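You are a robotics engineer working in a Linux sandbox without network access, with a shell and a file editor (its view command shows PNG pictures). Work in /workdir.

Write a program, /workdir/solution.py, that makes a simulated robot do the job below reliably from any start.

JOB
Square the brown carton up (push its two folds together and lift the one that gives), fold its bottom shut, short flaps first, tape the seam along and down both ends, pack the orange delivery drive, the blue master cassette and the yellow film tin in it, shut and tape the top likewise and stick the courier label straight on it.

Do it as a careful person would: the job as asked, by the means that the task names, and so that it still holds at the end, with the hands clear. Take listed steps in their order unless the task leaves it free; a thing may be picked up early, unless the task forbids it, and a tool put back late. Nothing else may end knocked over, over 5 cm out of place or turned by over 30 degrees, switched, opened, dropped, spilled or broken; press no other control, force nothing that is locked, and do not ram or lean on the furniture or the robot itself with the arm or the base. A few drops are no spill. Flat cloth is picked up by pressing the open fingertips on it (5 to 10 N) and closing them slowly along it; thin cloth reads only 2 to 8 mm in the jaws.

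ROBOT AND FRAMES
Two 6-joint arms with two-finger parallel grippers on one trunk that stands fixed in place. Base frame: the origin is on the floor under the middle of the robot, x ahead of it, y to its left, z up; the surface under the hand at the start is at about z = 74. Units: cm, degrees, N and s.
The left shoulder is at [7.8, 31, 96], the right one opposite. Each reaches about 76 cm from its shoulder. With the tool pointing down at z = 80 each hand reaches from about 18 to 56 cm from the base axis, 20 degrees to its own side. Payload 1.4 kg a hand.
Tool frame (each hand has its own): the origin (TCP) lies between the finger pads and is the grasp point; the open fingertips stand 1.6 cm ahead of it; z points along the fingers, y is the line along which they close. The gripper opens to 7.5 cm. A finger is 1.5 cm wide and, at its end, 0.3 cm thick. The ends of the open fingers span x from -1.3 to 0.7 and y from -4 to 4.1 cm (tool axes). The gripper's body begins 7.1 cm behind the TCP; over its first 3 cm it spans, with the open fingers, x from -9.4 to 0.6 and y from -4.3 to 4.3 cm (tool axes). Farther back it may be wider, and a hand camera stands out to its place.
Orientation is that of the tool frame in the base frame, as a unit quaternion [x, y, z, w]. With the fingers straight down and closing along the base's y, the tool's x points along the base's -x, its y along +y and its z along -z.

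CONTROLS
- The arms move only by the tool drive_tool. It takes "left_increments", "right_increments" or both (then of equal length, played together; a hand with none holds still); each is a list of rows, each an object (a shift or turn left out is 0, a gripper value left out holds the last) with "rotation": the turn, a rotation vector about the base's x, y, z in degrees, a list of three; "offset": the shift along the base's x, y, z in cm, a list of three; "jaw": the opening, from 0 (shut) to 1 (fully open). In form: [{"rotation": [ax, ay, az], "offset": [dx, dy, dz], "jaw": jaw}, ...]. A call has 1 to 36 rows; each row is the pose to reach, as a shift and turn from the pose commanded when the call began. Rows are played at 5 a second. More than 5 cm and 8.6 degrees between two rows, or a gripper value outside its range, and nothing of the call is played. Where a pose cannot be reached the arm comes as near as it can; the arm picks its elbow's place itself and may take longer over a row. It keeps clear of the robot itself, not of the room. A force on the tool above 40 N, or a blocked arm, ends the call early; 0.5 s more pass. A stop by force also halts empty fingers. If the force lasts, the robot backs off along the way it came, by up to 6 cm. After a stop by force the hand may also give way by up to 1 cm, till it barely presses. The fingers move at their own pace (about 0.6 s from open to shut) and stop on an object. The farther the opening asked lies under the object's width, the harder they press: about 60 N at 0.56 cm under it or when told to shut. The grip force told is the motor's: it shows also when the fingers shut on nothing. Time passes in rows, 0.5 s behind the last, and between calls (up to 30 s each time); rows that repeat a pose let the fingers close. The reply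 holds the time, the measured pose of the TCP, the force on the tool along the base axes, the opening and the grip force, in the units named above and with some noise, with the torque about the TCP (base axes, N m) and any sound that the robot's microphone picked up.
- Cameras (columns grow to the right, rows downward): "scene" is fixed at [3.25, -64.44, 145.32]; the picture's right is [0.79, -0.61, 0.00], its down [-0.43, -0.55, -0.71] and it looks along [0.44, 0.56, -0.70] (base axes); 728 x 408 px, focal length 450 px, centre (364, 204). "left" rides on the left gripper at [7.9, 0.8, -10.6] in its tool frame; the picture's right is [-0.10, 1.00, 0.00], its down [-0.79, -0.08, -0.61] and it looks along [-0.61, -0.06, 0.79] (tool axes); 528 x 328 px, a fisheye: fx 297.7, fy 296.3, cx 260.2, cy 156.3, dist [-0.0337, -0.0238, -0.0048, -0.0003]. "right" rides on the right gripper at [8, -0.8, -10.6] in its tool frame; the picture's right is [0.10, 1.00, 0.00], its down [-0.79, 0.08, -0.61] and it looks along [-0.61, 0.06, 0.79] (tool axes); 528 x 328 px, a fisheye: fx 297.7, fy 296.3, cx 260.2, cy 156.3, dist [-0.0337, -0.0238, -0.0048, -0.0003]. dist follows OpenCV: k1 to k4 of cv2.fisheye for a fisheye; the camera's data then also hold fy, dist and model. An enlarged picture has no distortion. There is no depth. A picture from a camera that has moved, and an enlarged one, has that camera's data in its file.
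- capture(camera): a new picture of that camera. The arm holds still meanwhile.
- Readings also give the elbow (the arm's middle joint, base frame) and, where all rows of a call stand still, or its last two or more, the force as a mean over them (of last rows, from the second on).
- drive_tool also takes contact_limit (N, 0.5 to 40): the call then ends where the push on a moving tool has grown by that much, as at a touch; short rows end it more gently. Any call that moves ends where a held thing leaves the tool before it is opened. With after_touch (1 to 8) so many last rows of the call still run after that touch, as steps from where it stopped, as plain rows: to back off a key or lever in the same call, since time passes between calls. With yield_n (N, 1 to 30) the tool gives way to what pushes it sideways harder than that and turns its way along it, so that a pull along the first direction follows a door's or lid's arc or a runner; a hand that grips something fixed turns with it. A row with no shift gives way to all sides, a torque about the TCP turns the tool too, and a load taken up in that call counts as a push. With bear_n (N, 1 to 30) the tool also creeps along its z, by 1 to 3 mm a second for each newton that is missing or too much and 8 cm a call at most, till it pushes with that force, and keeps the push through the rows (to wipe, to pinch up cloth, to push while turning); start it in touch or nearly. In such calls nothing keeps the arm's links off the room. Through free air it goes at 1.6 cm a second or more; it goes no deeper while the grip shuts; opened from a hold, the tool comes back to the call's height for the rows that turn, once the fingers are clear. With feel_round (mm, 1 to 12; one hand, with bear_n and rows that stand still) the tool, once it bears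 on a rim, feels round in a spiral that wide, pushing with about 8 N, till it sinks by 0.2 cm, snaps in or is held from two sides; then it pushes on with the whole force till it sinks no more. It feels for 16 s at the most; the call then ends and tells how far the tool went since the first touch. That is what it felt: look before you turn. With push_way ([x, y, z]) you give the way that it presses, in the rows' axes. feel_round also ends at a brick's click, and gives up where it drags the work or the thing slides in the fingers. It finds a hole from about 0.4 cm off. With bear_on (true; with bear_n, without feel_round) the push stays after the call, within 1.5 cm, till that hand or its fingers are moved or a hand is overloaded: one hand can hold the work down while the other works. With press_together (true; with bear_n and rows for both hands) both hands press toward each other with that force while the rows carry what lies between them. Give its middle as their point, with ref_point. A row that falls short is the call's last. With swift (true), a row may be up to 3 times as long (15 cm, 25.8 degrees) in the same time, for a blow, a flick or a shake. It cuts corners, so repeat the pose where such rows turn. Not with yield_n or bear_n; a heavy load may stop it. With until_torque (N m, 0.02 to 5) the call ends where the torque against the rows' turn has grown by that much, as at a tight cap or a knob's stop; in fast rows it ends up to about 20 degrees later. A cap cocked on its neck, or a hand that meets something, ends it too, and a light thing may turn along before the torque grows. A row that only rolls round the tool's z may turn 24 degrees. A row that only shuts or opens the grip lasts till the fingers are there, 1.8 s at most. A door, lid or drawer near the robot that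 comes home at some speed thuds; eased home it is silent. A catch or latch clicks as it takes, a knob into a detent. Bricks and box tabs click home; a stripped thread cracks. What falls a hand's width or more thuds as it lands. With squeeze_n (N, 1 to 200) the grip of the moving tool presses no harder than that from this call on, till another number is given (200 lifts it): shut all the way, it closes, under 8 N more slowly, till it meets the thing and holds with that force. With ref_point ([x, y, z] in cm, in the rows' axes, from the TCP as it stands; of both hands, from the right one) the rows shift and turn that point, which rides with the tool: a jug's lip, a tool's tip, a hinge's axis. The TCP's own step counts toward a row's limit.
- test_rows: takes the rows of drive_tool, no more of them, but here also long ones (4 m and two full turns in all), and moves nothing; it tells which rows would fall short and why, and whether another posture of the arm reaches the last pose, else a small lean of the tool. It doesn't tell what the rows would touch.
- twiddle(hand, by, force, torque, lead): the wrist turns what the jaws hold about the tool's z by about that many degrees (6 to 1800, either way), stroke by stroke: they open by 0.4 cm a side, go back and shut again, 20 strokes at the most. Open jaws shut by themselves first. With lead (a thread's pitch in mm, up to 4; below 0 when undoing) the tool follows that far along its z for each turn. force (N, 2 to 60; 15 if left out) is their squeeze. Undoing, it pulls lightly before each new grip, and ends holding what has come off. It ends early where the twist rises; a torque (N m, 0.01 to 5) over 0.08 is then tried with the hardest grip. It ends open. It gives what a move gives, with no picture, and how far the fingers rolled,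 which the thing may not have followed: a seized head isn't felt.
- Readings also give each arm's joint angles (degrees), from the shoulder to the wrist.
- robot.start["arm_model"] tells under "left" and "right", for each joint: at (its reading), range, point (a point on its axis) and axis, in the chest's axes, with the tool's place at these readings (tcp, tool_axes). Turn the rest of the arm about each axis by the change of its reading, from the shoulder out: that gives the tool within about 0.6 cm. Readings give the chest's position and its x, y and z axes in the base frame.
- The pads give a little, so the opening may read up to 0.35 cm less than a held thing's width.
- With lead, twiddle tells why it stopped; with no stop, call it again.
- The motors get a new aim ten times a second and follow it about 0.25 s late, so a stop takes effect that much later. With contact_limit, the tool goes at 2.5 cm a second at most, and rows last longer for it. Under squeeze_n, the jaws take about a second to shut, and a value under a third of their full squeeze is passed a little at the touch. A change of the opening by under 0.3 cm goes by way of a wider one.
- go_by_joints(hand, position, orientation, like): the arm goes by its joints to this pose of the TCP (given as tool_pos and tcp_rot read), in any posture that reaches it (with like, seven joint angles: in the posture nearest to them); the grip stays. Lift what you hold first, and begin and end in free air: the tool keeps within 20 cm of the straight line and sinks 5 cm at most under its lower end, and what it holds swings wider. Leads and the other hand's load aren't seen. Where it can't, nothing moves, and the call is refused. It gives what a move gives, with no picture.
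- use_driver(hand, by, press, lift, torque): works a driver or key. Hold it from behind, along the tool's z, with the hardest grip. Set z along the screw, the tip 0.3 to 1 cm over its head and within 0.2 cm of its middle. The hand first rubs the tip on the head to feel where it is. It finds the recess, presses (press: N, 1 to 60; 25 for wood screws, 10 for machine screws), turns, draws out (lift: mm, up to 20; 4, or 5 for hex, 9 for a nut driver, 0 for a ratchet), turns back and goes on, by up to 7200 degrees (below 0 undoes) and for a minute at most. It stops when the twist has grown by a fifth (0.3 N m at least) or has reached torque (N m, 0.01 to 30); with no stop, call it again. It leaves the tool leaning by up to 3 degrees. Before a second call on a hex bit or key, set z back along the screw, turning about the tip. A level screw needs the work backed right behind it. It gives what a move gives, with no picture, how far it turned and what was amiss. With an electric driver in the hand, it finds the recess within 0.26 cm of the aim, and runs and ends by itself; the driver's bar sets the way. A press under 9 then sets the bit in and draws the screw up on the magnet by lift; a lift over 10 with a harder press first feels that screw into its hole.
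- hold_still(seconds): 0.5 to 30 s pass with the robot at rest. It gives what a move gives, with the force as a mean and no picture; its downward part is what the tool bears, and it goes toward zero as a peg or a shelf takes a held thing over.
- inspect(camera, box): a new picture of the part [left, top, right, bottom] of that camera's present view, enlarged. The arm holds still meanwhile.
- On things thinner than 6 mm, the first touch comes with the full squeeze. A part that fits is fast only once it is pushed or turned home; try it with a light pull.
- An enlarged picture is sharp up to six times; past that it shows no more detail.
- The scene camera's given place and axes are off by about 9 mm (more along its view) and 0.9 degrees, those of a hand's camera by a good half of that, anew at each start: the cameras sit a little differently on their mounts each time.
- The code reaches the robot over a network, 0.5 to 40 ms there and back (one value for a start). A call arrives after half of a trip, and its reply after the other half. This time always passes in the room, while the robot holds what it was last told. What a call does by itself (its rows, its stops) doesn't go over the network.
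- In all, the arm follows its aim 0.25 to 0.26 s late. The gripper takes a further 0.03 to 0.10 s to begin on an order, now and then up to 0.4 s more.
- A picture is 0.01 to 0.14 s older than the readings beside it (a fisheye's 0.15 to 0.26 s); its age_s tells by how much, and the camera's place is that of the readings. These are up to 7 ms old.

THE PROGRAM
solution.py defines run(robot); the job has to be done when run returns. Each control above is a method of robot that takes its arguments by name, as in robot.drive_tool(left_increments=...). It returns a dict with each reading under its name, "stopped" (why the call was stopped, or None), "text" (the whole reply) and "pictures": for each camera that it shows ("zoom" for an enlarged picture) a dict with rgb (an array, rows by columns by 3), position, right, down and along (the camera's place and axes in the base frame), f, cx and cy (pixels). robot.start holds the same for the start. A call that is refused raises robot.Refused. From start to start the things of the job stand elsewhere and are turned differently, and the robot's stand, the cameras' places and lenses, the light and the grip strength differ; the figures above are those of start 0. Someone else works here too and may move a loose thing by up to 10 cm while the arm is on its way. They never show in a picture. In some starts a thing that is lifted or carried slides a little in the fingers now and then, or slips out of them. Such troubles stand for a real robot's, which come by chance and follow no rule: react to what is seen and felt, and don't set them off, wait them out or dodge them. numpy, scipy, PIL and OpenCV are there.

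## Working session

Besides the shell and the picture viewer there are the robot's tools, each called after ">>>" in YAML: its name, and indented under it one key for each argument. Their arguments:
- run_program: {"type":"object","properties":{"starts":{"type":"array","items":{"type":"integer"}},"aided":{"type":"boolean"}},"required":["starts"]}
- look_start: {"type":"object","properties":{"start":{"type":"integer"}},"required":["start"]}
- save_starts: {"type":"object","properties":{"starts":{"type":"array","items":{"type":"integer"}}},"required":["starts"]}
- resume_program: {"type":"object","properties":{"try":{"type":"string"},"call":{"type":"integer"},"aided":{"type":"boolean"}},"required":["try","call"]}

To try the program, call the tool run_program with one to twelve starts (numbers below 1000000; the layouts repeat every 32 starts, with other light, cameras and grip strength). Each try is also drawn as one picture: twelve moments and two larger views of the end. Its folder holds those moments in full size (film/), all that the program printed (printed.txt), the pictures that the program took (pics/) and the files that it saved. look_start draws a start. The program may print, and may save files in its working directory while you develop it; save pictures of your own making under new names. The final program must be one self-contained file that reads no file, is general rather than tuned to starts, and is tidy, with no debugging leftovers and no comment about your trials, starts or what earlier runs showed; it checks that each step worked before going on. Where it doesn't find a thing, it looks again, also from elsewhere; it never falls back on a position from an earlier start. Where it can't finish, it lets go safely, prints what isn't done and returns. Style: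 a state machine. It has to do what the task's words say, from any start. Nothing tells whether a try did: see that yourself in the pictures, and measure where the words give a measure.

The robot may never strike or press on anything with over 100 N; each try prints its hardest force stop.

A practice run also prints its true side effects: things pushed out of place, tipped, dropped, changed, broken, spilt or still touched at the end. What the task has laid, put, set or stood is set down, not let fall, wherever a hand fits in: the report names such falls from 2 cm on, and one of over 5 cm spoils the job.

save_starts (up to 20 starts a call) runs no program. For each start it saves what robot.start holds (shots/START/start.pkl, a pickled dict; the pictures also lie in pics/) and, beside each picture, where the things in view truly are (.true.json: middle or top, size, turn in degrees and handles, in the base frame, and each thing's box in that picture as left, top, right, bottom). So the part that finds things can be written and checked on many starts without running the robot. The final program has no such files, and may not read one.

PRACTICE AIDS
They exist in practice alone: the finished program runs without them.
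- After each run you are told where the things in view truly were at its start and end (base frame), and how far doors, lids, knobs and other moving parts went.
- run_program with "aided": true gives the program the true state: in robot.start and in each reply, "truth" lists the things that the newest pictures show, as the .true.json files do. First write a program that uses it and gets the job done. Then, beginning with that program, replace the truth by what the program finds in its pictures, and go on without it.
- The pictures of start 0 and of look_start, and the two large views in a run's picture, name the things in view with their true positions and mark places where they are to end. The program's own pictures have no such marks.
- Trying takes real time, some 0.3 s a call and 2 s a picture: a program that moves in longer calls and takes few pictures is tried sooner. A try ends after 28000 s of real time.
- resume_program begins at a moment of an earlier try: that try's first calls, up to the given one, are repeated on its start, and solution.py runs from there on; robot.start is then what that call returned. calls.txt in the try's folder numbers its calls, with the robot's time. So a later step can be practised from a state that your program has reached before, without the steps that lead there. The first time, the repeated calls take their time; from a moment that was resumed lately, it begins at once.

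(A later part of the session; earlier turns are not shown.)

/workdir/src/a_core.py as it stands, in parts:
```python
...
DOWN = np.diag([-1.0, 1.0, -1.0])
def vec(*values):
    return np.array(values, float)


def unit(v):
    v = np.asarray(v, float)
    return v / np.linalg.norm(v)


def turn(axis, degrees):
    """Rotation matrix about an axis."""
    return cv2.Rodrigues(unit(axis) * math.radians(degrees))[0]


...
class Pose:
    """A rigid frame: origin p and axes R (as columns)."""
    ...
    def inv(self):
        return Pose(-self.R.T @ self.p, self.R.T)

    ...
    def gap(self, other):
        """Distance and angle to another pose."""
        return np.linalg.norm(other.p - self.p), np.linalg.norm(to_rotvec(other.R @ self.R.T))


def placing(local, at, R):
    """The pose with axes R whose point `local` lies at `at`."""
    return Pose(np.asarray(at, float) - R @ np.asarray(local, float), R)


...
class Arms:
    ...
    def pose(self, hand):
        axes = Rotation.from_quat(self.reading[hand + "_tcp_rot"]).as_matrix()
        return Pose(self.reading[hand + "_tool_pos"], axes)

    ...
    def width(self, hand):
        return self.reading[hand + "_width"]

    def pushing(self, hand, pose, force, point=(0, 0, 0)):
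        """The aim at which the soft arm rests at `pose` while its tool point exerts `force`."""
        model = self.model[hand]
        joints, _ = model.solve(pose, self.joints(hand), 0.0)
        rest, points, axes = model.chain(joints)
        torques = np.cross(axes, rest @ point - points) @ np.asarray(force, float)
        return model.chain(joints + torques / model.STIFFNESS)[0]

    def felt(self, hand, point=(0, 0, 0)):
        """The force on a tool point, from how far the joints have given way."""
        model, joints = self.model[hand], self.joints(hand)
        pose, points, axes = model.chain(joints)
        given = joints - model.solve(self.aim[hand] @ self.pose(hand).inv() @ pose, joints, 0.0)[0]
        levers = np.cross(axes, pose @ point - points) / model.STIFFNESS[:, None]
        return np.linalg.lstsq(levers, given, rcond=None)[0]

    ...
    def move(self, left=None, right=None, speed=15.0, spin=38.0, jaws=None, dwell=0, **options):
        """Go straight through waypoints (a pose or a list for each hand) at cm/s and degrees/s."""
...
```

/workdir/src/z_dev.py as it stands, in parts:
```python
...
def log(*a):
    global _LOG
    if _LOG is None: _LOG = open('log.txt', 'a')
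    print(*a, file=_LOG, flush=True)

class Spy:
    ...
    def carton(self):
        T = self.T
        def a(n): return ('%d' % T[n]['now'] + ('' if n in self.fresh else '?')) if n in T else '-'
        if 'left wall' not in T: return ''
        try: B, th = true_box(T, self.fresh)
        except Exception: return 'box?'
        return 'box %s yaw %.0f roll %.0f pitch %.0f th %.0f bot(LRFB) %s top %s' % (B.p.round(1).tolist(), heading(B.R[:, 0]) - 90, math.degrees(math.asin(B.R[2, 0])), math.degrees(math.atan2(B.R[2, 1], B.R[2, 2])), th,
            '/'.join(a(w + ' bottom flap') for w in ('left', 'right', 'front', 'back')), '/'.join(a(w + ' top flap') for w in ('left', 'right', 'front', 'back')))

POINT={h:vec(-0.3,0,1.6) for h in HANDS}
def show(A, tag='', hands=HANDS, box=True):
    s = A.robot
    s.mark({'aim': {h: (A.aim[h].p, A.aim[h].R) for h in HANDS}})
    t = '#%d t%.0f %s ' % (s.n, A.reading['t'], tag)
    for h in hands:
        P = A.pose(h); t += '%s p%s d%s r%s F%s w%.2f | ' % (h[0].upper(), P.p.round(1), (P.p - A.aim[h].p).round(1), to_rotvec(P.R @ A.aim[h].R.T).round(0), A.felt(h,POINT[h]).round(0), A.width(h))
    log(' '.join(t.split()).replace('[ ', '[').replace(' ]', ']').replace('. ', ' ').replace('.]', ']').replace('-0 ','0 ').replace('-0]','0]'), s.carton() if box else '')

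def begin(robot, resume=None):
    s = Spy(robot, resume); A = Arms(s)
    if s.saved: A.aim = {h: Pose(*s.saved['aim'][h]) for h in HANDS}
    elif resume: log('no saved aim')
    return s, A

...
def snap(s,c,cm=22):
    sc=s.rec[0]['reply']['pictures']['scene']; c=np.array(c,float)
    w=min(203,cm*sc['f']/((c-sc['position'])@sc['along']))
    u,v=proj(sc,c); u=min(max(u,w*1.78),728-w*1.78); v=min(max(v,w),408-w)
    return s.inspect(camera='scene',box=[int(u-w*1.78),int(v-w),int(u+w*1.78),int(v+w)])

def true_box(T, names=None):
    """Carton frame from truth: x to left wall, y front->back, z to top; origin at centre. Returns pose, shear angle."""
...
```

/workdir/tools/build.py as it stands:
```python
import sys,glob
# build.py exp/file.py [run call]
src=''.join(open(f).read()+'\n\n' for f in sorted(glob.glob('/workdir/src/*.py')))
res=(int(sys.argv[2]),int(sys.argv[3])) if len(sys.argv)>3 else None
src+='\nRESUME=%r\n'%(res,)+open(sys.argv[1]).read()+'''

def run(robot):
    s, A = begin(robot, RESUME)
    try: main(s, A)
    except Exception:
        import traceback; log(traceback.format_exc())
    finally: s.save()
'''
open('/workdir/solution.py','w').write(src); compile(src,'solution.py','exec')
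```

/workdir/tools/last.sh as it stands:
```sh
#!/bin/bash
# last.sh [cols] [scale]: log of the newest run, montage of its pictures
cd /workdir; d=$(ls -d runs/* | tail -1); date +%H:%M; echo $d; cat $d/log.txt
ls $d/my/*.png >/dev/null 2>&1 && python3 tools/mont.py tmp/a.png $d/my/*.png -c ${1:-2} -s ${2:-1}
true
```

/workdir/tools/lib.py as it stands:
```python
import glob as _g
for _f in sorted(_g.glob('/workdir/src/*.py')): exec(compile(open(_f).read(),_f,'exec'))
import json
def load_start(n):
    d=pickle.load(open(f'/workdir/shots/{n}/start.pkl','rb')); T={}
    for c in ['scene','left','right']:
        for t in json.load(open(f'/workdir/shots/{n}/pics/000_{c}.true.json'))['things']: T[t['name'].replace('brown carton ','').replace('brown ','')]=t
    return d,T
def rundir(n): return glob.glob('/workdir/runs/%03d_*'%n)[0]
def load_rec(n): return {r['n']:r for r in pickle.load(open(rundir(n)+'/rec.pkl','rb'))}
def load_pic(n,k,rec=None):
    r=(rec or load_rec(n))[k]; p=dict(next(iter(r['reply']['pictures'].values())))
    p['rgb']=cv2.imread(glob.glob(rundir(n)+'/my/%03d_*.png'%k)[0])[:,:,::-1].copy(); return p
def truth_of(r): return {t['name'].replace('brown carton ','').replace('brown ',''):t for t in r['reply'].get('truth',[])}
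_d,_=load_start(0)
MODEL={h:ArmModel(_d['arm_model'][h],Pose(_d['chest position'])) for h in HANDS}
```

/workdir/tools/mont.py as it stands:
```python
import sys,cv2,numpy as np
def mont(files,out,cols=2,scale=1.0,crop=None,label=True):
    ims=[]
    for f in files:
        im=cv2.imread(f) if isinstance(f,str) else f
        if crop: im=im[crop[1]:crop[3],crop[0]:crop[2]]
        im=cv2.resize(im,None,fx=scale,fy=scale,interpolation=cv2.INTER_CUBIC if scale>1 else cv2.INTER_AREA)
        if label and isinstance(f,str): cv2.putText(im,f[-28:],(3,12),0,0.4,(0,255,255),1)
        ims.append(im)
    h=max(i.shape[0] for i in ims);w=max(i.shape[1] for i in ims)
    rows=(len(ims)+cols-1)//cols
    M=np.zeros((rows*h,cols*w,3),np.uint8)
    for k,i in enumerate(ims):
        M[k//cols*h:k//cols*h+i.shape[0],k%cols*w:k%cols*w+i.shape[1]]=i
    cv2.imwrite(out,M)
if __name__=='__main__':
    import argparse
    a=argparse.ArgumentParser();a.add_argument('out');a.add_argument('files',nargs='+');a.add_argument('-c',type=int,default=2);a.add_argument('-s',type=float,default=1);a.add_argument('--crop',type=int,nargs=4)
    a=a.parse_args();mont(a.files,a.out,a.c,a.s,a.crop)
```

```bash
/workdir/tools/last.sh 2 0.8
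```

```text
03:38
runs/008_start7
#4 t7 push L p[35.8 7.9 76] d[-0.3 0.7 -0.2] r[1 1 1] F[-2 5 4] w0.00 | R p[41.4 -23.4 76.6] d[0.3 -1.2 -0.5] r[-2 -1 -1] F[0 -2 -1] w4.50 | box [39.7, -8.7, 74.6] yaw 10 roll 0 pitch 90 th 2 bot(LRFB) 0/0/0/0 top 0/0/0?/0
#5 t10 lifted L p[35.8 8.5 75.2] d[0.3 0.4 0.1] r[0 0 1] F[0 4 2] w0.00 | R p[40.5 -17.3 93.1] d[0.3 -1.4 0] r[-2 -1 0] F[1 -2 0] w4.50 | box [39.2, -6.1, 83.1] yaw 10 roll -31 pitch 90 th 2 bot(LRFB) 0/0/0/0 top 0/0/0?/0
#6 t12 f12 L p[35.9 8.3 75.5] d[-0.9 2.1 -3.3] r[6 5 5] F[-1 7 -4] w0.00 | R p[40.3 -17.2 93.2] d[1.1 -3.4 0.2] r[-7 -3 -2] F[2 -7 3] w4.53 | box [39.1, -6.1, 83.2] yaw 10 roll -31 pitch 90 th 2 bot(LRFB) 0/0/0/0 top 0/0/0?/0
#7 t13 f16 L p[35.8 8.3 75.6] d[-1.2 2.8 -4.5] r[8 7 6] F[-2 10 -6] w0.00 | R p[40.2 -17 93.3] d[1.7 -4.6 0.4] r[-10 -5 -2] F[2 -10 6] w4.56 | box [39.1, -6.1, 83.2] yaw 10 roll -32 pitch 90 th 2 bot(LRFB) 0/0/0/0 top 0/0/0?/0
#8 t14 f19 L p[35.8 8.2 75.6] d[-1.3 3.3 -5.4] r[10 9 7] F[-2 12 -7] w0.00 | R p[40.2 -16.9 93.2] d[2.2 -5.6 0.4] r[-12 -6 -3] F[3 -13 7] w4.59 | box [39.0, -6.1, 83.2] yaw 10 roll -31 pitch 90 th 2 bot(LRFB) 0/0/0/0 top 0/0/0?/0
#9 t15 f22 L p[35.8 6.7 77] d[-1.4 2.3 -4.9] r[8 8 6] F[-1 6 -8] w0.00 | R p[38.4 -12.4 94] d[1 -2.1 1.1] r[-4 -4 -1] F[1 -7 8] w4.53 | box [38.3, -5.7, 87.5] yaw 9 roll -43 pitch 86 th 2 bot(LRFB) 0/0/0/0 top 0/0/0?/0
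#10 t17 95 L p[35.8 7.2 75.3] d[-0.1 1 -0.3] r[1 1 1] F[-2 8 4] w0.00 | R p[37.9 -12.2 92] d[-1.1 -1 3.2] r[3 3 0] F[-4 -2 17] w4.74 | box [38.0, -5.2, 85.9] yaw 6 roll -43 pitch 86 th 2 bot(LRFB) 0/0/0/0 top 0/0/0?/0
  #11 stopped: stopped in row 4 (left hand): the force on the tool passed its limit at 40 N (the readings are from after the stop); the commanded pose is now the measured one
#11 t18 shift L p[35.9 7.1 75.3] d[0 0 0] r[0 0 0] F[0 0 0] w0.00 | R p[37.6 -13 92] d[0 0 0] r[0 0 0] F[0 0 0] w4.41 | box [37.9, -5.7, 85.7] yaw 6 roll -42 pitch 87 th 2 bot(LRFB) 0/0/0/0 top 0/0/0?/0
  #12 stopped: stopped in row 5 (left hand): the force on the tool passed its limit at 40 N (the readings are from after the stop); the commanded pose is now the measured one
#12 t20 115 L p[36.3 6.5 75.3] d[0 0 0] r[0 0 0] F[0 0 0] w0.00 | R p[37.7 -13.6 92.1] d[0 0 0] r[0 0 0] F[0 0 0] w4.41 | box [38.1, -6.3, 85.7] yaw 6 roll -42 pitch 86 th 2 bot(LRFB) 0/0/1/0 top 0/0/0?/0
#14 t22 left away L p[34.7 11.8 83] d[0.1 -0.3 -0.3] r[0 0 0] F[2 -5 -4] w0.00 | R p[37.7 -13.8 92] d[0 -0.2 -0.1] r[-1 0 0] F[0 -1 0] w4.41 | box [36.8, -3.4, 83.6] yaw 10 roll -34 pitch 90 th 2 bot(LRFB) 0/0/1?/0 top 0/0/0/0
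#15 t24 130 R p[39.5 -14.8 84.9] d[0.2 0 -0.1] r[-1 -1 0] F[1 -1 0] w4.41 | box [36.7, -0.9, 74.6] yaw 11 roll 0 pitch 90 th 2 bot(LRFB) 0/0/0/0 top 0/0/0/0?
#16 t25 150 R p[39.2 -12.1 81.4] d[0.4 -0.2 -0.2] r[-1 -1 0] F[1 -1 -1] w4.41 | box [36.7, -0.9, 74.6] yaw 11 roll 0 pitch 90 th 2 bot(LRFB) 0/0/0?/0 top 0/0/0/0
#17 t26 170 R p[38.8 -10.5 77.1] d[0.4 -0.1 -0.3] r[-1 -1 0] F[1 -1 -1] w4.41 | box [36.7, -0.9, 74.6] yaw 11 roll 0 pitch 90 th 2 bot(LRFB) 0/0/0?/0 top 0/0/0/0
#19 t28 150 R p[39.5 -12.4 82.1] d[0.1 -0.2 -0.9] r[-1 0 0] F[2 -1 -4] w4.41 | box [36.7, -0.9, 74.6] yaw 11 roll 0 pitch 90 th 2 bot(LRFB) 0/0/0?/0 top 0/0/0/0
#20 t29 130 R p[40.2 -15.4 85.5] d[0.2 -0.2 -1] r[-2 -1 0] F[2 -2 -5] w4.41 | box [36.7, -0.9, 74.6] yaw 11 roll 0 pitch 90 th 2 bot(LRFB) 0/0/0/0? top 0/0/0/0
#21 t30 110 R p[40.8 -19.5 87.7] d[0.1 -0.4 -0.9] r[-2 0 0] F[2 -2 -5] w4.41 | box [36.7, -0.9, 74.6] yaw 11 roll 0 pitch 90 th 2 bot(LRFB) 0/0/0/0? top 0/0/0/0
#22 t32 90 R p[41.6 -23.8 88.5] d[0 -0.3 -0.9] r[-2 -1 0] F[2 -2 -4] w4.41 | box [36.7, -0.9, 74.6] yaw 11 roll 0 pitch 90 th 2 bot(LRFB) 0/0/0/0? top 0/0/0/0?
#23 t33 off box [36.7, -0.9, 74.6] yaw 11 roll 0 pitch 90 th 2 bot(LRFB) 0/0?/0/0 top 0/0?/0/0
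#24 t36 wait box [36.7, -0.9, 74.6] yaw 11 roll 0 pitch 90 th 2 bot(LRFB) 0/0?/0/0 top 0/0?/0/0
#25 t41 wait box [36.7, -0.9, 74.6] yaw 11 roll 0 pitch 90 th 2 bot(LRFB) 0/0?/0/0 top 0/0?/0/0
```

View /workdir/tmp/a.png

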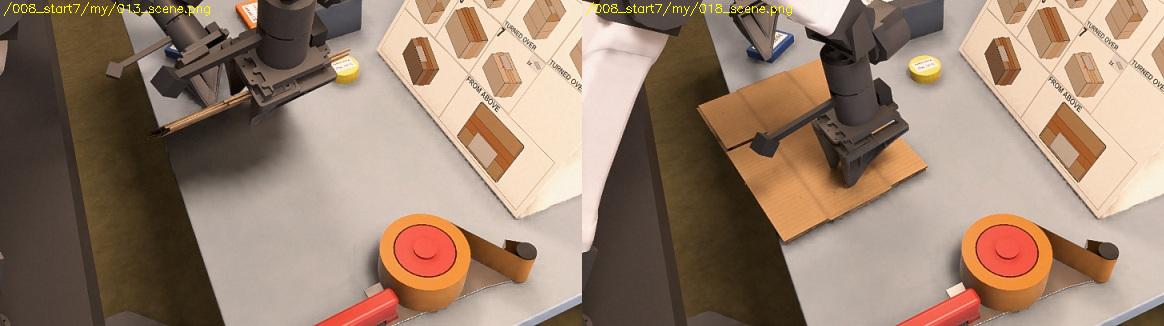

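```bash
cd /workdir; python3 - <<'E'
s=open('/workdir/src/z_dev.py').read()
a=s.index("        P = A.pose(h); t +="); b=s.index("def begin(")
s=s[:a]+'''        P = A.pose(h); t += '%s %s r%.0f F%s w%.1f| ' % (h[0].upper(), ','.join('%.1f' % x for x in P @ POINT[h]), P.gap(A.aim[h])[1], ','.join('%d' % round(x) for x in A.felt(h, POINT[h])), A.width(h))
    log(t, s.carton() if box else '')

'''+s[b:]
s=s.replace("'box %s yaw %.0f roll %.0f pitch %.0f th %.0f bot(LRFB) %s top %s' % (B.p.round(1).tolist(),","('box %s y%.0f r%.0f p%.0f th%.0f bot %s top %s' % (','.join('%.1f' % x for x in B.p),")
s=s.replace("""'/'.join(a(w + ' top flap') for w in ('left', 'right', 'front', 'back')))""","""'/'.join(a(w + ' top flap') for w in ('left', 'right', 'front', 'back')))).replace('/0?', '/0').replace(' 0?', ' 0').replace(' bot 0/0/0/0', '').replace(' top 0/0/0/0', '')""")
open('/workdir/src/z_dev.py','w').write(s)
E
cat > exp/e3.py <<'E'
TIP=vec(-0.3,0,1.6)
def main(s,A):
    c=s.T['carton']; F=vec(*c['centre'][:2],74); yaw=c['yaw']+90
    Rz=turn(Z,yaw); w=Rz@X; u=-Rz@Y
    a=F-10*u+0.3*Z
    def E(ang): return u*math.cos(math.radians(ang))+Z*math.sin(math.radians(ang))
    def L(p,t,f=(0,0,0)): return A.pushing('left',placing(TIP,p,Rz@turn(X,-t)@turn(Y,-10)@DOWN),f,TIP)
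    def R(p,t,f=(0,0,0)): return A.pushing('right',placing(TIP,p,Rz@turn(X,t)@turn(Y,-10)@DOWN),f,TIP)
    B,th=true_box(s.T); log(B.inv()@(A.pose('right')@TIP),B.inv()@(A.pose('left')@TIP))
    def C(th): return a+20*u+12.3*E(th)+0.6*E(th-90)
    a=a+12*u+3*w
    A.move(left=L(a-0.4*u+0.1*Z,56,2*u),right=R(C(105),0,-2.5*E(35)),speed=6); show(A,'shift')
    A.move(left=L(a-0.4*u+0.1*Z,60,2*u),right=R(C(122),5,-4*E(50)),speed=6); show(A,'122'); snap(s,a+10*u+6*Z)
    A.move(left=[L(a-4*u+1*Z,60)],right=R(C(130),5,-4*E(70)),speed=6); show(A,'130')
    A.move(left=[L(a-10*u+4*Z,56),L(a-17*u+8*Z,50)]); show(A,'left away',['right'])
    for th in (150,170):
        A.move(right=R(C(th),0,-4*E(75)),speed=6); show(A,'%d'%th,['right'])
    snap(s,a+10*u+6*Z)
    for th in (150,130,110,90):
        A.move(right=R(C(th)+0.3*Z,0),speed=6); show(A,'%d'%th,['right'])
    A.move(right=R(C(80)+4*Z,0),speed=6); show(A,'off',[])
    for k in (2,5):
        A.reading=s.hold_still(seconds=k); show(A,'wait',[])
E
python3 tools/build.py exp/e3.py 7 16
```

```text
(no output)
```

>>> resume_program:
  try: "007_start7"
  call: 16
  aided: true

```text
start 7: the program ran to its end; ended at 43 s after 15 calls; force stops 3, the hardest at 40 N; side effects: cc carton left is still touched; picture: runs/009_start7/film.png
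truly, at the start (base frame, cm): brown carton middle [38.5, -2.8, 74.2], turned -79.0 degrees; orange delivery drive middle [51.6, 28.0, 75.0], turned -88.0 degrees; brown carton inside top [34.4, -3.6, 80.8], turned -79.0 degrees; blue master cassette middle [37.4, 24.3, 74.8], turned -139.0 degrees; yellow film tin middle [60.0, 6.1, 75.0], turned -176.0 degrees; courier label middle [59.3, 22.2, 81.5], turned -86.0 degrees; brown carton front bottom flap middle [30.5, -4.3, 74.2], turned to 0.0 degrees (shut 90.0, open 0.0); brown carton back bottom flap middle [32.9, -17.1, 75.0], turned to 0.0 degrees (shut 90.0, open 0.0); brown carton left bottom flap middle [30.2, -0.8, 74.8], turned to 0.0 degrees (shut 90.0, open 0.0); brown carton back wall middle [40.9, -15.5, 75.0], turned to 178.0 degrees (shut 90.0, open 0.0); brown carton left wall middle [37.8, 0.7, 74.8], turned to 2.0 degrees (shut 90.0, open 0.0); brown carton right bottom flap middle [34.0, -20.4, 74.4], turned to -0.0 degrees (shut 90.0, open 0.0); brown carton right wall middle [41.6, -19.0, 74.4], turned to 2.0 degrees (shut 90.0, open 0.0); brown carton front top flap middle [46.5, -1.2, 74.2], turned to 0.0 degrees (shut 90.0, open 0.0); brown carton left top flap middle [45.4, 2.1, 74.8], turned to 0.0 degrees (shut 90.0, open 0.0); brown carton back top flap middle [48.9, -14.0, 75.0], turned to 0.0 degrees (shut 90.0, open 0.0)
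truly, at the end (base frame, cm): brown carton middle [39.5, 4.9, 77.8], turned -82.0 degrees; orange delivery drive middle [51.6, 28.0, 75.0], turned -88.0 degrees; brown carton inside top [35.7, 2.0, 84.0], turned -82.0 degrees; blue master cassette middle [37.4, 24.3, 74.8], turned -139.0 degrees; yellow film tin middle [60.0, 6.1, 75.0], turned -176.0 degrees; courier label middle [59.3, 22.2, 81.5], turned -86.0 degrees; brown carton left wall middle [39.2, 7.7, 82.6], turned to 29.0 degrees (shut 90.0, open 0.0); brown carton left bottom flap middle [31.5, 6.7, 82.6], turned to 0.0 degrees (shut 90.0, open 0.0); brown carton left top flap middle [46.8, 8.8, 82.6], turned to 0.0 degrees (shut 90.0, open 0.0); brown carton front bottom flap middle [31.5, 3.8, 77.8], turned to 0.9 degrees (shut 90.0, open 0.0); brown carton front top flap middle [47.6, 6.0, 77.8], turned to 0.1 degrees (shut 90.0, open 0.0); red tape gun middle [48.7, -35.6, 76.9], turned 4.0 degrees; brown carton back wall middle [41.3, -8.0, 79.9], turned to 151.0 degrees (shut 90.0, open 0.0); brown carton right wall middle [41.7, -10.8, 75.0], turned to 29.0 degrees (shut 90.0, open 0.0); brown carton back top flap middle [49.4, -6.9, 79.9], turned to 0.0 degrees (shut 90.0, open 0.0); brown carton right top flap middle [49.4, -9.7, 75.0], turned to 0.0 degrees (shut 90.0, open 0.0)
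truly, parts that move: brown carton front bottom flap turns from 90 (shut) to 0 (open) degrees: 0 at the start, 0 to 0.9 on the way, 0.9 at the end; brown carton back bottom flap turns from 90 (shut) to 0 (open) degrees: 0 at the start, 0 to 0 on the way, -0 at the end; brown carton left bottom flap turns from 90 (shut) to 0 (open) degrees: 0 at the start, 0 to 0 on the way, 0 at the end; brown carton back wall turns from 90 (shut) to 0 (open) degrees: 178 at the start, 75.3 to 178 on the way, 151 at the end; brown carton left wall turns from 90 (shut) to 0 (open) degrees: 2 at the start, 2 to 104.7 on the way, 29 at the end; brown carton right bottom flap turns from 90 (shut) to 0 (open) degrees: -0 at the start, -0 to -0 on the way, 0 at the end; brown carton right wall turns from 90 (shut) to 0 (open) degrees: 2 at the start, 2 to 104.7 on the way, 29 at the end; brown carton front top flap turns from 90 (shut) to 0 (open) degrees: 0 at the start, 0 to 0.1 on the way, 0.1 at the end
```

```bash
/workdir/tools/last.sh 2 0.7
```

```text
03:39
runs/009_start7
[-7.97  5.35 -0.25] [ 8.06 -6.54  0.14]
  #17 stopped: stopped in row 3 (left hand): the force on the tool passed its limit at 40 N (the readings are from after the stop); the commanded pose is now the measured one
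#17 t21 shift L 37.4,8.0,74.4 r0 F0,0,0 w0.0| R 39.9,-8.9,85.8 r0 F0,0,0 w0.0|  box 38.6,-0.4,80.9 y10 r0 p90 th102
  #18 stopped: stopped in row 3 (left hand): the force on the tool passed its limit at 40 N (the readings are from after the stop); the commanded pose is now the measured one
#18 t22 122 L 37.9,7.6,74.4 r0 F0,0,0 w0.0| R 40.5,-10.2,85.7 r0 F0,0,0 w0.0|  box 39.1,-1.2,81.0 y10 r0 p90 th99
  #20 stopped: stopped in row 4 (left hand): the force on the tool passed its limit at 40 N (the readings are from after the stop); the commanded pose is now the measured one
#20 t23 130 L 39.0,6.6,74.5 r0 F0,0,0 w0.0| R 41.5,-11.9,85.1 r0 F0,0,0 w0.0|  box 40.1,-2.4,81.1 y9 r-1 p89 th96
#21 t25 left away R 41.5,-11.9,85.1 r0 F0,0,0 w0.0|  box 40.3,-1.0,81.0 y7 r21 p90 th49
#22 t27 150 R 42.8,-11.5,80.3 r1 F0,0,1 w0.0|  box 40.4,-1.4,79.7 y8 r21 p90 th37
#23 t28 170 R 42.9,-10.8,77.0 r1 F0,-1,4 w0.0|  box 40.4,-1.6,78.0 y8 r21 p90 th20
#25 t30 150 R 43.7,-11.6,80.8 r1 F0,1,-2 w0.0|  box 40.4,-1.5,78.8 y8 r21 p90 th29
#26 t31 130 R 44.1,-14.7,84.0 r1 F0,1,-2 w0.0|  box 40.4,-1.5,78.8 y8 r21 p90 th29
#27 t32 110 R 44.6,-18.3,85.9 r1 F0,1,-2 w0.0|  box 40.4,-1.5,78.8 y8 r21 p90 th29
#28 t34 90 R 45.5,-22.5,86.4 r1 F0,1,-2 w0.0|  box 40.4,-1.5,78.8 y8 r21 p90 th29
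#29 t35 off  box 40.4,-1.5,78.8 y8 r21 p90 th29
#30 t38 wait  box 40.4,-1.5,78.8 y8 r21 p90 th29
#31 t43 wait  box 40.4,-1.5,78.8 y8 r21 p90 th29
```

View /workdir/tmp/a.png

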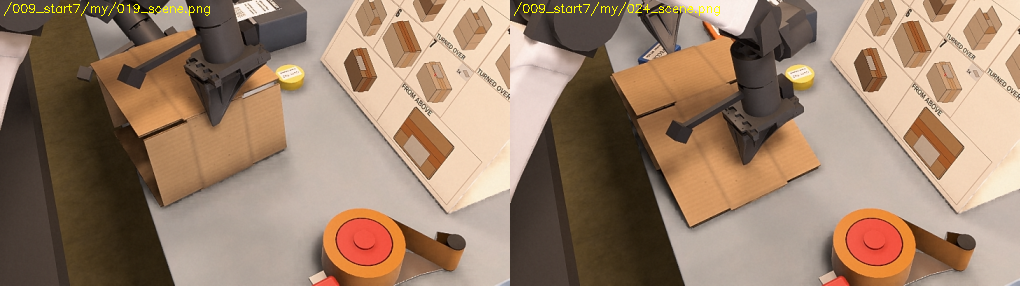

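```bash
cd /workdir; python3 - <<'E'
s=open('exp/e3.py').read()
s=s.replace("    a=a+12*u+3*w\n","    A.move(left=L(a-0.4*u+0.9*Z,56,2*u),right=R(C(105)+0.5*Z,0,-2.5*E(35)),speed=6); show(A,'up')\n    a=a+12*u+3*w\n").replace("a-0.4*u+0.1*Z,56","a-0.4*u+0.9*Z,56").replace("R(C(105),0","R(C(105)+0.5*Z,0").replace("a-0.4*u+0.1*Z,60","a-0.4*u+0.4*Z,60")
open('exp/e3.py','w').write(s)
E
python3 tools/build.py exp/e3.py 7 16
```

```text
(no output)
```

>>> resume_program:
  try: "007_start7"
  call: 16
  aided: true

```text
start 7: the program ran to its end; ended at 46 s after 16 calls; force stops 0; side effects: none; picture: runs/010_start7/film.png
truly, at the start (base frame, cm): brown carton middle [38.5, -2.8, 74.2], turned -79.0 degrees; orange delivery drive middle [51.6, 28.0, 75.0], turned -88.0 degrees; brown carton inside top [34.4, -3.6, 80.8], turned -79.0 degrees; blue master cassette middle [37.4, 24.3, 74.8], turned -139.0 degrees; yellow film tin middle [60.0, 6.1, 75.0], turned -176.0 degrees; courier label middle [59.3, 22.2, 81.5], turned -86.0 degrees; brown carton front bottom flap middle [30.5, -4.3, 74.2], turned to 0.0 degrees (shut 90.0, open 0.0); brown carton back bottom flap middle [32.9, -17.1, 75.0], turned to 0.0 degrees (shut 90.0, open 0.0); brown carton left bottom flap middle [30.2, -0.8, 74.8], turned to 0.0 degrees (shut 90.0, open 0.0); brown carton back wall middle [40.9, -15.5, 75.0], turned to 178.0 degrees (shut 90.0, open 0.0); brown carton left wall middle [37.8, 0.7, 74.8], turned to 2.0 degrees (shut 90.0, open 0.0); brown carton right bottom flap middle [34.0, -20.4, 74.4], turned to -0.0 degrees (shut 90.0, open 0.0); brown carton right wall middle [41.6, -19.0, 74.4], turned to 2.0 degrees (shut 90.0, open 0.0);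 brown carton front top flap middle [46.5, -1.2, 74.2], turned to 0.0 degrees (shut 90.0, open 0.0); brown carton left top flap middle [45.4, 2.1, 74.8], turned to 0.0 degrees (shut 90.0, open 0.0); brown carton back top flap middle [48.9, -14.0, 75.0], turned to 0.0 degrees (shut 90.0, open 0.0)
truly, at the end (base frame, cm): brown carton middle [39.8, 9.7, 74.2], turned -82.0 degrees; orange delivery drive middle [51.6, 28.0, 75.0], turned -88.0 degrees; brown carton inside top [35.6, 9.1, 80.8], turned -82.0 degrees; blue master cassette middle [37.4, 24.3, 74.8], turned -139.0 degrees; yellow film tin middle [60.0, 6.1, 75.0], turned -176.0 degrees; courier label middle [59.3, 22.2, 81.5], turned -86.0 degrees; brown carton left wall middle [39.0, 15.4, 79.3], turned to 47.5 degrees (shut 90.0, open 0.0); brown carton left bottom flap middle [31.3, 14.3, 79.3], turned to 0.0 degrees (shut 90.0, open 0.0); brown carton left top flap middle [46.6, 16.5, 79.3], turned to 0.0 degrees (shut 90.0, open 0.0); brown carton front bottom flap middle [31.7, 8.6, 74.2], turned to 0.5 degrees (shut 90.0, open 0.0); brown carton back wall middle [41.0, 1.1, 84.1], turned to 132.5 degrees (shut 90.0, open 0.0); brown carton back bottom flap middle [33.0, -0.1, 84.1], turned to -0.0 degrees (shut 90.0, open 0.0); brown carton back top flap middle [49.1, 2.2, 84.1], turned to -0.0 degrees (shut 90.0, open 0.0); red tape gun middle [48.7, -35.6, 76.9], turned 4.0 degrees; brown carton right wall middle [41.9, -4.7, 79.0], turned to 47.5 degrees (shut 90.0, open 0.0); brown carton right bottom flap middle [34.2, -5.7, 79.0], turned to -0.0 degrees (shut 90.0, open 0.0)
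truly, parts that move: brown carton front bottom flap turns from 90 (shut) to 0 (open) degrees: 0 at the start, 0 to 0.5 on the way, 0.5 at the end; brown carton back bottom flap turns from 90 (shut) to 0 (open) degrees: 0 at the start, 0 to 0 on the way, -0 at the end; brown carton left bottom flap turns from 90 (shut) to 0 (open) degrees: 0 at the start, 0 to 0 on the way, 0 at the end; brown carton back wall turns from 90 (shut) to 0 (open) degrees: 178 at the start, 61.8 to 178 on the way, 132.5 at the end; brown carton left wall turns from 90 (shut) to 0 (open) degrees: 2 at the start, 2 to 118.2 on the way, 47.5 at the end; brown carton right bottom flap turns from 90 (shut) to 0 (open) degrees: -0 at the start, -0 to -0 on the way, -0 at the end; brown carton right wall turns from 90 (shut) to 0 (open) degrees: 2 at the start, 2 to 118.2 on the way, 47.5 at the end; brown carton front top flap turns from 90 (shut) to 0 (open) degrees: 0 at the start, 0 to 0 on the way, 0 at the end
```

```bash
/workdir/tools/last.sh 2 0.7
```

```text
03:41
runs/010_start7
[-8.05  4.9   0.06] [ 8.03 -6.93 -0.22]
#17 t21 up L 36.6,8.8,74.8 r2 F1,-3,-3 w0.0| R 39.6,-8.0,86.2 r2 F0,-1,-1 w0.0|  box 38.1,0.3,81.0 y11 r2 p90 th102
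#18 t24 shift L 41.7,-2.2,75.0 r2 F0,1,-1 w0.0| R 44.6,-19.2,86.7 r1 F0,-1,1 w0.0|  box 43.1,-10.4,81.3 y10 r-1 p90 th100
#19 t25 122 L 41.8,-2.3,74.8 r2 F-1,3,0 w0.0| R 44.1,-16.0,85.0 r2 F0,-2,3 w0.0|  box 42.9,-8.7,80.3 y10 r1 p90 th118
#21 t26 130 L 41.2,1.3,74.7 r1 F1,-2,-2 w0.0| R 43.5,-15.0,83.6 r1 F0,-1,2 w0.0|  box 42.2,-6.4,80.5 y9 r0 p90 th110
#22 t28 left away R 43.5,-15.0,83.6 r1 F0,-1,2 w0.0|  box 41.8,-3.2,80.6 y9 r0 p90 th74
#23 t29 150 R 43.1,-12.0,80.2 r0 F0,0,1 w0.0|  box 40.9,1.7,80.5 y9 r-0 p90 th69
#24 t31 170 R 42.8,-10.4,76.7 r0 F0,0,3 w0.0|  box 40.4,5.4,79.2 y8 r0 p90 th48
#26 t32 150 R 43.4,-12.2,80.9 r1 F0,0,-1 w0.0|  box 40.4,5.4,79.1 y8 r0 p90 th48
#27 t34 130 R 44.1,-15.1,84.1 r0 F0,0,-1 w0.0|  box 40.4,5.4,79.1 y8 r0 p90 th48
#28 t35 110 R 44.6,-18.8,85.9 r0 F0,0,-2 w0.0|  box 40.4,5.4,79.1 y8 r0 p90 th48
#29 t36 90 R 45.5,-22.9,86.6 r0 F0,0,-1 w0.0|  box 40.4,5.4,79.2 y8 r0 p90 th48
#30 t38 off  box 40.4,5.4,79.2 y8 r0 p90 th48
#31 t40 wait  box 40.4,5.4,79.2 y8 r0 p90 th48
#32 t46 wait  box 40.4,5.4,79.2 y8 r0 p90 th48
```

```bash
cd /workdir; cat > exp/e4.py <<'E'
TIP=vec(-0.3,0,1.6)
def main(s,A):
    c=s.T['carton']; F=vec(*c['centre'][:2],74); yaw=c['yaw']+90
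    Rz=turn(Z,yaw); w=Rz@X; u=-Rz@Y
    a=F-10*u-2.8*w
    def E(ang): return u*math.cos(math.radians(ang))+Z*math.sin(math.radians(ang))
    def H(h,p,b,phi=12,f=(0,0,0),y=0):
        sg=1 if h=='left' else -1; pt=TIP+sg*y*Y; POINT[h]=pt
        return A.pushing(h,placing(pt,p,Rz@turn(Y,-phi)@turn(X,-sg*b)@DOWN),f,pt)
    L=lambda *x,**k:H('left',*x,**k); R=lambda *x,**k:H('right',*x,**k)
    A.move(left=L(a-2*u+Z,30),right=R(a+35*u+Z,15))
    A.move(left=L(a-2*u+0.25*Z,30),right=R(a+35*u+0.15*Z,15),speed=3)
    A.move(left=L(a-0.4*u+0.25*Z,30,f=4*u-Z),right=R(a+33.5*u+0.2*Z,15,f=-5*u),speed=3); show(A,'push')
    K=(5,15,25,33)
    A.move(left=[L(a-0.5*u+0.1*Z,30+k*0.6,f=4*u-3*Z) for k in K],right=[R(a+33.6*E(k)+0.1*Z,15-0.7*k,f=-6*E(k)) for k in K],speed=8); show(A,'lifted')
    A.move(right=R(a+21*E(36)+0.1*Z,-8,f=-4*E(36)),speed=4); show(A,'popped')
    l=A.pose('left')@TIP; r=A.pose('right')@TIP; e=unit(r-l)
    A.move(left=L(l+0.2*Z,50,f=2*e),right=R(r,30,f=-2*e),speed=5); show(A,'tilt')
    B,th=true_box(s.T,s.fresh); log(B.inv()@(A.pose('left')@TIP),B.inv()@(A.pose('right')@TIP))
    l=A.pose('left')@TIP; l=l+2.2*Z-0.2*u
    A.move(left=L(l,50,f=2*u,y=-1.5),jaws={'left':0.4},speed=5); show(A,'walk')
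    A.move(left=L(l,40,f=2*u),jaws={'left':0},speed=5); show(A,'walked')
    B,th=true_box(s.T,s.fresh); log(B.inv()@(A.pose('left')@TIP),B.inv()@(A.pose('right')@TIP))
    l=A.pose('left')@TIP; r=A.pose('right')@TIP; m=(l+r)/2; half=unit(r-l); hz=(r-l)[2]/2
    def hold(m,ang,phi,b=40,f=2.0,y=0):
        d=turn(-u,ang)@(10.6*u+hz*Z); e=unit(d)
        return dict(left=L(m-d,b,phi,f*e+0.3*Z,y),right=R(m+d,b,phi,-f*e+0.3*Z,y))
    def rep(t):
        show(A,t); B,th=true_box(s.T,s.fresh); log('   ',B.inv()@(A.pose('left')@POINT['left']),B.inv()@(A.pose('right')@POINT['right']))
    A.move(**hold(m,0,35),speed=6); rep('ready')
    end=m+5*u+8*w; end[2]=74+14.3
    for ang,phi,z in ((25,35,11.8),(50,35,15),(70,15,16.3),(90,-3,16.3)):
        p=m+(end-m)*ang/90; p[2]=74+z
        A.move(**hold(p,ang,phi),speed=6); rep('ang%d'%ang)
    snap(s,end)
    A.move(**hold(end,90,-3),speed=4); rep('down')
    A.move(**hold(end,90,15),speed=4); rep('phi')
    for o in (1.5,3,4.5): A.move(**hold(end,90,15,y=o/2),jaws={'left':o/7.5,'right':o/7.5},speed=4)
    rep('open'); snap(s,end)
    A.move(**hold(end,90,15,b=18,y=2.25,f=1),speed=4); rep('fold'); snap(s,end)
E
python3 tools/build.py exp/e4.py 5 1
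```

```text
(no output)
```

>>> resume_program:
  try: "005_start7"
  call: 1
  aided: true

```text
start 7: the program ran to its end; ended at 33 s after 22 calls; force stops 0; side effects: none; picture: runs/011_start7/film.png
truly, at the start (base frame, cm): brown carton middle [38.5, -2.8, 74.2], turned -79.0 degrees; orange delivery drive middle [51.6, 28.0, 75.0], turned -88.0 degrees; brown carton inside top [34.4, -3.6, 80.8], turned -79.0 degrees; blue master cassette middle [37.4, 24.3, 74.8], turned -139.0 degrees; yellow film tin middle [60.0, 6.1, 75.0], turned -176.0 degrees; courier label middle [59.3, 22.2, 81.5], turned -86.0 degrees; brown carton front bottom flap middle [30.5, -4.3, 74.2], turned to 0.0 degrees (shut 90.0, open 0.0); brown carton back bottom flap middle [32.9, -17.1, 75.0], turned to 0.0 degrees (shut 90.0, open 0.0); brown carton left bottom flap middle [30.2, -0.8, 74.8], turned to 0.0 degrees (shut 90.0, open 0.0); brown carton back wall middle [40.9, -15.5, 75.0], turned to 178.0 degrees (shut 90.0, open 0.0); brown carton left wall middle [37.8, 0.7, 74.8], turned to 2.0 degrees (shut 90.0, open 0.0); brown carton right bottom flap middle [34.0, -20.4, 74.4], turned to -0.0 degrees (shut 90.0, open 0.0); brown carton right wall middle [41.6, -19.0, 74.4], turned to 2.0 degrees (shut 90.0, open 0.0); brown carton front top flap middle [46.5, -1.2, 74.2], turned to 0.0 degrees (shut 90.0, open 0.0); brown carton left top flap middle [45.4, 2.1, 74.8], turned to 0.0 degrees (shut 90.0, open 0.0); brown carton back top flap middle [48.9, -14.0, 75.0], turned to 0.0 degrees (shut 90.0, open 0.0)
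truly, at the end (base frame, cm): brown carton middle [38.6, -2.9, 74.2], turned -80.0 degrees; orange delivery drive middle [51.6, 28.0, 75.0], turned -88.0 degrees; brown carton inside top [34.5, -3.7, 80.8], turned -80.0 degrees; blue master cassette middle [37.4, 24.3, 74.8], turned -139.0 degrees; yellow film tin middle [60.0, 6.1, 75.0], turned -176.0 degrees; courier label middle [59.3, 22.2, 81.5], turned -86.0 degrees; brown carton back top flap middle [48.9, -14.3, 75.0], turned to 0.1 degrees (shut 90.0, open 0.0); brown carton left wall middle [38.0, 0.5, 74.8], turned to 2.0 degrees (shut 90.0, open 0.0); brown carton right top flap middle [49.1, -17.8, 74.4], turned to -0.0 degrees (shut 90.0, open 0.0); brown carton back wall middle [40.9, -15.7, 75.0], turned to 178.0 degrees (shut 90.0, open 0.0); brown carton left top flap middle [45.6, 1.9, 74.8], turned to 0.0 degrees (shut 90.0, open 0.0); brown carton right wall middle [41.5, -19.2, 74.4], turned to 2.0 degrees (shut 90.0, open 0.0); brown carton left bottom flap middle [30.4, -0.8, 74.8], turned to 0.0 degrees (shut 90.0, open 0.0); brown carton front top flap middle [46.6, -1.5, 74.2], turned to 0.0 degrees (shut 90.0, open 0.0); brown carton front bottom flap middle [30.6, -4.4, 74.2], turned to 0.0 degrees (shut 90.0, open 0.0); brown carton back bottom flap middle [32.9, -17.1, 75.0], turned to 0.1 degrees (shut 90.0, open 0.0)
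truly, parts that move: brown carton front bottom flap turns from 90 (shut) to 0 (open) degrees: 0 at the start, 0 to 0 on the way, 0 at the end; brown carton back bottom flap turns from 90 (shut) to 0 (open) degrees: 0 at the start, 0 to 0.1 on the way, 0.1 at the end; brown carton left bottom flap turns from 90 (shut) to 0 (open) degrees: 0 at the start, 0 to 0 on the way, 0 at the end; brown carton back wall turns from 90 (shut) to 0 (open) degrees: 178 at the start, 178 to 178 on the way, 178 at the end; brown carton left wall turns from 90 (shut) to 0 (open) degrees: 2 at the start, 2 to 2 on the way, 2 at the end; brown carton right bottom flap turns from 90 (shut) to 0 (open) degrees: -0 at the start, -0 to -0 on the way, -0 at the end; brown carton right wall turns from 90 (shut) to 0 (open) degrees: 2 at the start, 2 to 2 on the way, 2 at the end; brown carton front top flap turns from 90 (shut) to 0 (open) degrees: 0 at the start, 0 to 0 on the way, 0 at the end
```

```bash
/workdir/tools/last.sh 2 0.7
```

```text
03:43
runs/011_start7
#4 t7 push L 34.1,6.3,75.0 r2 F-2,5,5 w0.0| R 39.6,-25.4,74.4 r3 F1,-3,1 w0.0|  box 39.7,-8.8,74.6 y10 r0 p90 th2
#5 t10 lifted L 34.1,6.4,74.5 r1 F0,1,1 w0.0| R 38.3,-18.8,91.3 r1 F0,0,-2 w0.0|  box 39.6,-9.0,74.6 y10 r0 p90 th2
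#6 t14 popped L 34.1,6.4,74.5 r1 F0,1,1 w0.0| R 36.5,-8.6,86.1 r0 F0,0,1 w0.0|  box 39.6,-9.0,74.6 y10 r0 p90 th2
#7 t15 tilt L 34.3,5.9,75.2 r1 F0,-1,-1 w0.0| R 36.2,-8.2,86.1 r0 F0,-1,0 w0.0|  box 39.7,-9.3,74.6 y10 r0 p90 th2
[15.94  0.57 -2.69] [ 1.78 11.53 -3.31]
#8 t16 walk L 34.3,5.5,77.8 r0 F0,-1,-1 w3.0| R 36.2,-8.3,86.1 r0 F0,0,0 w0.0|  box 39.7,-9.3,74.6 y10 r0 p90 th2
#9 t17 walked L 34.5,5.4,77.9 r0 F0,-1,-1 w0.0| R 36.2,-8.3,86.1 r0 F0,-1,0 w0.0|  box 39.7,-9.3,74.6 y10 r0 p90 th2
[15.46  3.23 -2.59] [ 1.66 11.47 -3.3 ]
#10 t19 ready L 33.9,7.9,79.0 r0 F1,-1,-1 w0.0| R 36.8,-11.3,86.0 r1 F0,1,-1 w0.0|  box 39.7,-9.3,74.6 y10 r0 p90 th2
    [17.96  4.39 -2.7 ] [-1.4  11.38 -3.25]
#11 t20 ang25 L 34.8,6.8,83.3 r0 F1,-1,-1 w0.0| R 40.6,-11.9,89.6 r0 F0,-1,1 w0.0|  box 39.7,-9.3,74.6 y10 r0 p90 th2
    [16.73  8.65 -2.07] [-2.67 15.04  0.45]
#12 t22 ang50 L 35.9,5.6,87.5 r0 F2,-3,-2 w0.0| R 44.5,-12.3,91.9 r1 F0,-1,0 w0.0|  box 39.7,-9.3,74.6 y10 r0 p90 th2
    [15.4  12.87 -1.1 ] [-3.77 17.31  4.11]
#13 t23 ang70 L 37.1,4.9,90.0 r0 F0,0,1 w0.0| R 47.3,-12.7,92.2 r1 F0,1,0 w0.0|  box 39.7,-9.3,74.6 y10 r0 p90 th2
    [14.5  15.37 -0.09] [-4.58 17.57  6.81]
#14 t24 ang90 L 38.7,4.3,91.0 r1 F0,1,0 w0.0| R 52.6,-12.9,90.6 r9 F6,3,-1 w0.0|  box 39.7,-9.3,74.6 y10 r0 p90 th2
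    [13.6  16.37  1.36] [-5.74 15.97 12.  ]
#16 t26 down L 38.7,4.3,89.2 r0 F0,2,1 w0.0| R 56.4,-12.7,84.1 r5 F8,8,-9 w0.0|  box 39.7,-9.3,74.6 y10 r0 p90 th2
    [13.62 14.61  1.43] [-6.23  9.5  15.82]
#17 t28 phi L 38.9,4.2,89.1 r1 F0,0,0 w0.0| R 49.1,-13.5,88.1 r1 F-1,1,-1 w0.0|  box 39.7,-9.3,74.6 y10 r0 p90 th2
    [13.49 14.43  1.6 ] [-5.74 13.46  8.48]
#20 t32 open L 38.8,4.0,88.9 r0 F0,-1,-1 w4.5| R 49.3,-13.5,88.1 r1 F0,1,-1 w4.5|  box 39.7,-9.3,74.6 y10 r0 p90 th2
    [13.3  14.31  1.41] [-5.76 13.53  8.64]
#22 t33 fold L 38.6,4.3,88.9 r1 F0,0,1 w4.5| R 49.7,-14.0,88.2 r0 F0,0,-1 w4.5|  box 39.7,-9.3,74.6 y10 r0 p90 th2
    [13.66 14.27  1.31] [-6.36 13.62  8.98]
```

View /workdir/tmp/a.png

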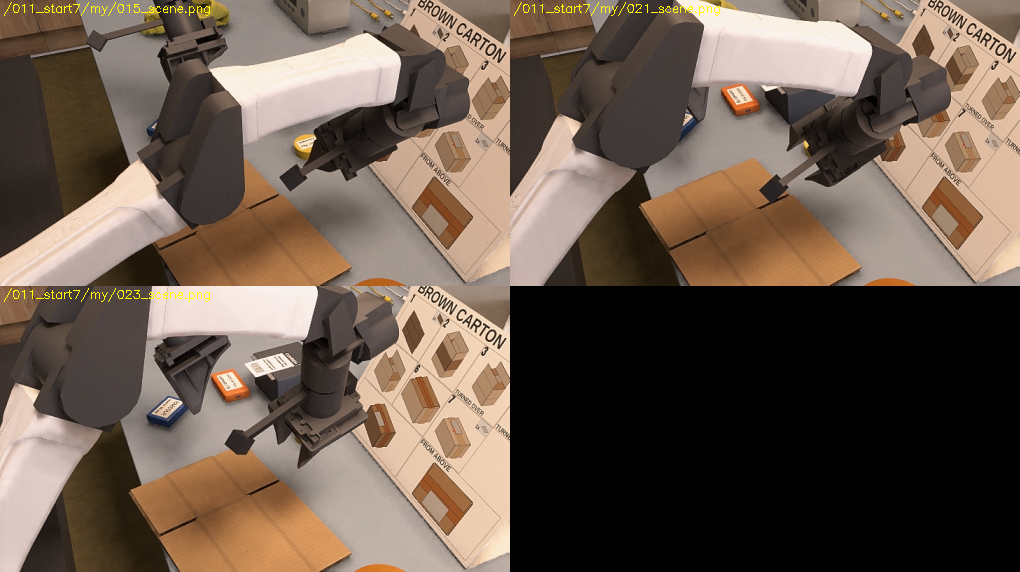

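```bash
cd /workdir; cat > src/b_camera.py <<'E'
class View:
    """A picture with its camera."""

    def __init__(self, picture):
        self.rgb = np.ascontiguousarray(picture["rgb"])
        axes = np.array([picture["right"], picture["down"], picture["along"]], float).T
        self.pose = Pose(picture["position"], Rotation.from_matrix(axes).as_matrix())
        self.focal = vec(picture["f"], picture.get("fy", picture["f"]))
        self.centre = vec(picture["cx"], picture["cy"]) - 0.5
        self.dist = np.array(picture["dist"], float) if picture.get("model") == "fisheye" else None

    def _bent(self, angle):
        return angle * np.polyval([*self.dist[::-1], 1.0], angle ** 2)

    def project(self, points, pose=None):
        """Pixels of base-frame points."""
        local = (pose or self.pose).inv() @ points
        if self.dist is None:
            return local[..., :2] / np.maximum(local[..., 2:], 1e-3) * self.focal + self.centre
        radius = np.maximum(np.linalg.norm(local[..., :2], axis=-1, keepdims=True), 1e-9)
        angle = np.minimum(np.arctan2(radius, local[..., 2:]), 1.35)
        return local[..., :2] / radius * self._bent(angle) * self.focal + self.centre

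    def rays(self, pixels):
        flat = (np.asarray(pixels, float) - self.centre) / self.focal
        if self.dist is not None:
            radius = np.maximum(np.linalg.norm(flat, axis=-1, keepdims=True), 1e-9)
            angles = np.linspace(0, 1.35, 300)
            flat = flat / radius * np.tan(np.interp(radius, self._bent(angles), angles))
        return np.concatenate([flat, np.ones_like(flat[..., :1])], -1) @ self.pose.R.T

    def on_level(self, pixels, height):
        """Where the pixels' rays meet a level plane."""
        rays = self.rays(pixels)
        return self.pose.p + rays * (height - self.pose.p[2]) / np.minimum(rays[..., 2:], -1e-3)

    def sample(self, points, image=None):
        """The picture's colours at a grid of base-frame points; black outside it."""
        pixels = self.project(points).astype(np.float32)
        return cv2.remap(self.rgb if image is None else image, pixels, None, cv2.INTER_LINEAR)
E
cat >> tools/lib.py <<'E'
def ortho(V,frame,xr,yr,ppc,grid=1):
    xs=np.arange(xr[0],xr[1],1/ppc); ys=np.arange(yr[0],yr[1],1/ppc)
    g=np.stack([*np.meshgrid(xs,ys),np.zeros((len(ys),len(xs)))],-1)
    im=V.sample(frame@g)[:,:,::-1].copy(); ov=im.copy()
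    if grid:
        for x in range(int(math.ceil(xr[0]/grid))*grid,int(xr[1])+1,grid):
            k=int((x-xr[0])*ppc); cv2.line(ov,(k,0),(k,9999),(0,255,0),1); cv2.putText(im,str(x),(k,10),0,.33,(255,255,0))
        for y in range(int(math.ceil(yr[0]/grid))*grid,int(yr[1])+1,grid):
            k=int((y-yr[0])*ppc); cv2.line(ov,(0,k),(9999,k),(0,255,0),1); cv2.putText(im,str(y),(0,k),0,.33,(255,255,0))
    return cv2.addWeighted(im,.8,ov,.2,0)
import sys; sys.path.insert(0,'/workdir/tools')
from mont import mont
def tool_of(y,h): return Pose(y[h+'_tool_pos'],Rotation.from_quat(y[h+'_tcp_rot']).as_matrix())
E
cat > tmp/g.py <<'E'
exec(open('/workdir/tools/lib.py').read())
rec=load_rec(4); T=tool_of(rec[13]['reply'],'right'); V=View(load_pic(4,14,rec))
V.rgb=(255*(V.rgb/255)**0.6).astype(np.uint8)
a=ortho(V,T@Pose((0,-3.75,0),np.array([-X,Z,Y]).T),(-4,12),(-12,4),28)
V=View(load_pic(4,2,rec)); T=tool_of(rec[1]['reply'],'right'); V.rgb=(255*(V.rgb/255)**0.5).astype(np.uint8)
b=ortho(V,T@Pose((0,3.75,0),np.array([-X,Z,Y]).T),(-4,12),(-12,4),28)
p=json.load(open('runs/002_start7/pics/007_zoom.json'));p['rgb']=cv2.imread('runs/002_start7/pics/007_zoom.png')[:,:,::-1]
V=View(p); c=ortho(V,Pose((48.7,-35.6,79.3),turn(Z,4)@np.diag([1,-1,-1])),(-14,18),(-9,9),28)
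cv2.imwrite('tmp/a.png',np.vstack([np.hstack([a,b]),c]))
for s in (5,6,10):
    g=load_start(s)[1]['red tape gun']; print(Pose(g['centre'],turn(Z,g['yaw'])).inv()@np.array(g['handles'][0]))
E
python3 tmp/g.py; python3 -c "
import os,mujoco; print(mujoco.__version__)"; MUJOCO_GL=osmesa python3 -c "
import mujoco
m=mujoco.MjModel.from_xml_string('<mujoco/>'); r=mujoco.Renderer(m)" 2>&1 | tail -1
```

```text
[-9.43 -1.64  0.  ]
[-9.33 -1.73  0.  ]
[-9.3 -1.7  0. ]
3.10.0
AttributeError: 'NoneType' object has no attribute 'glGetError'
```

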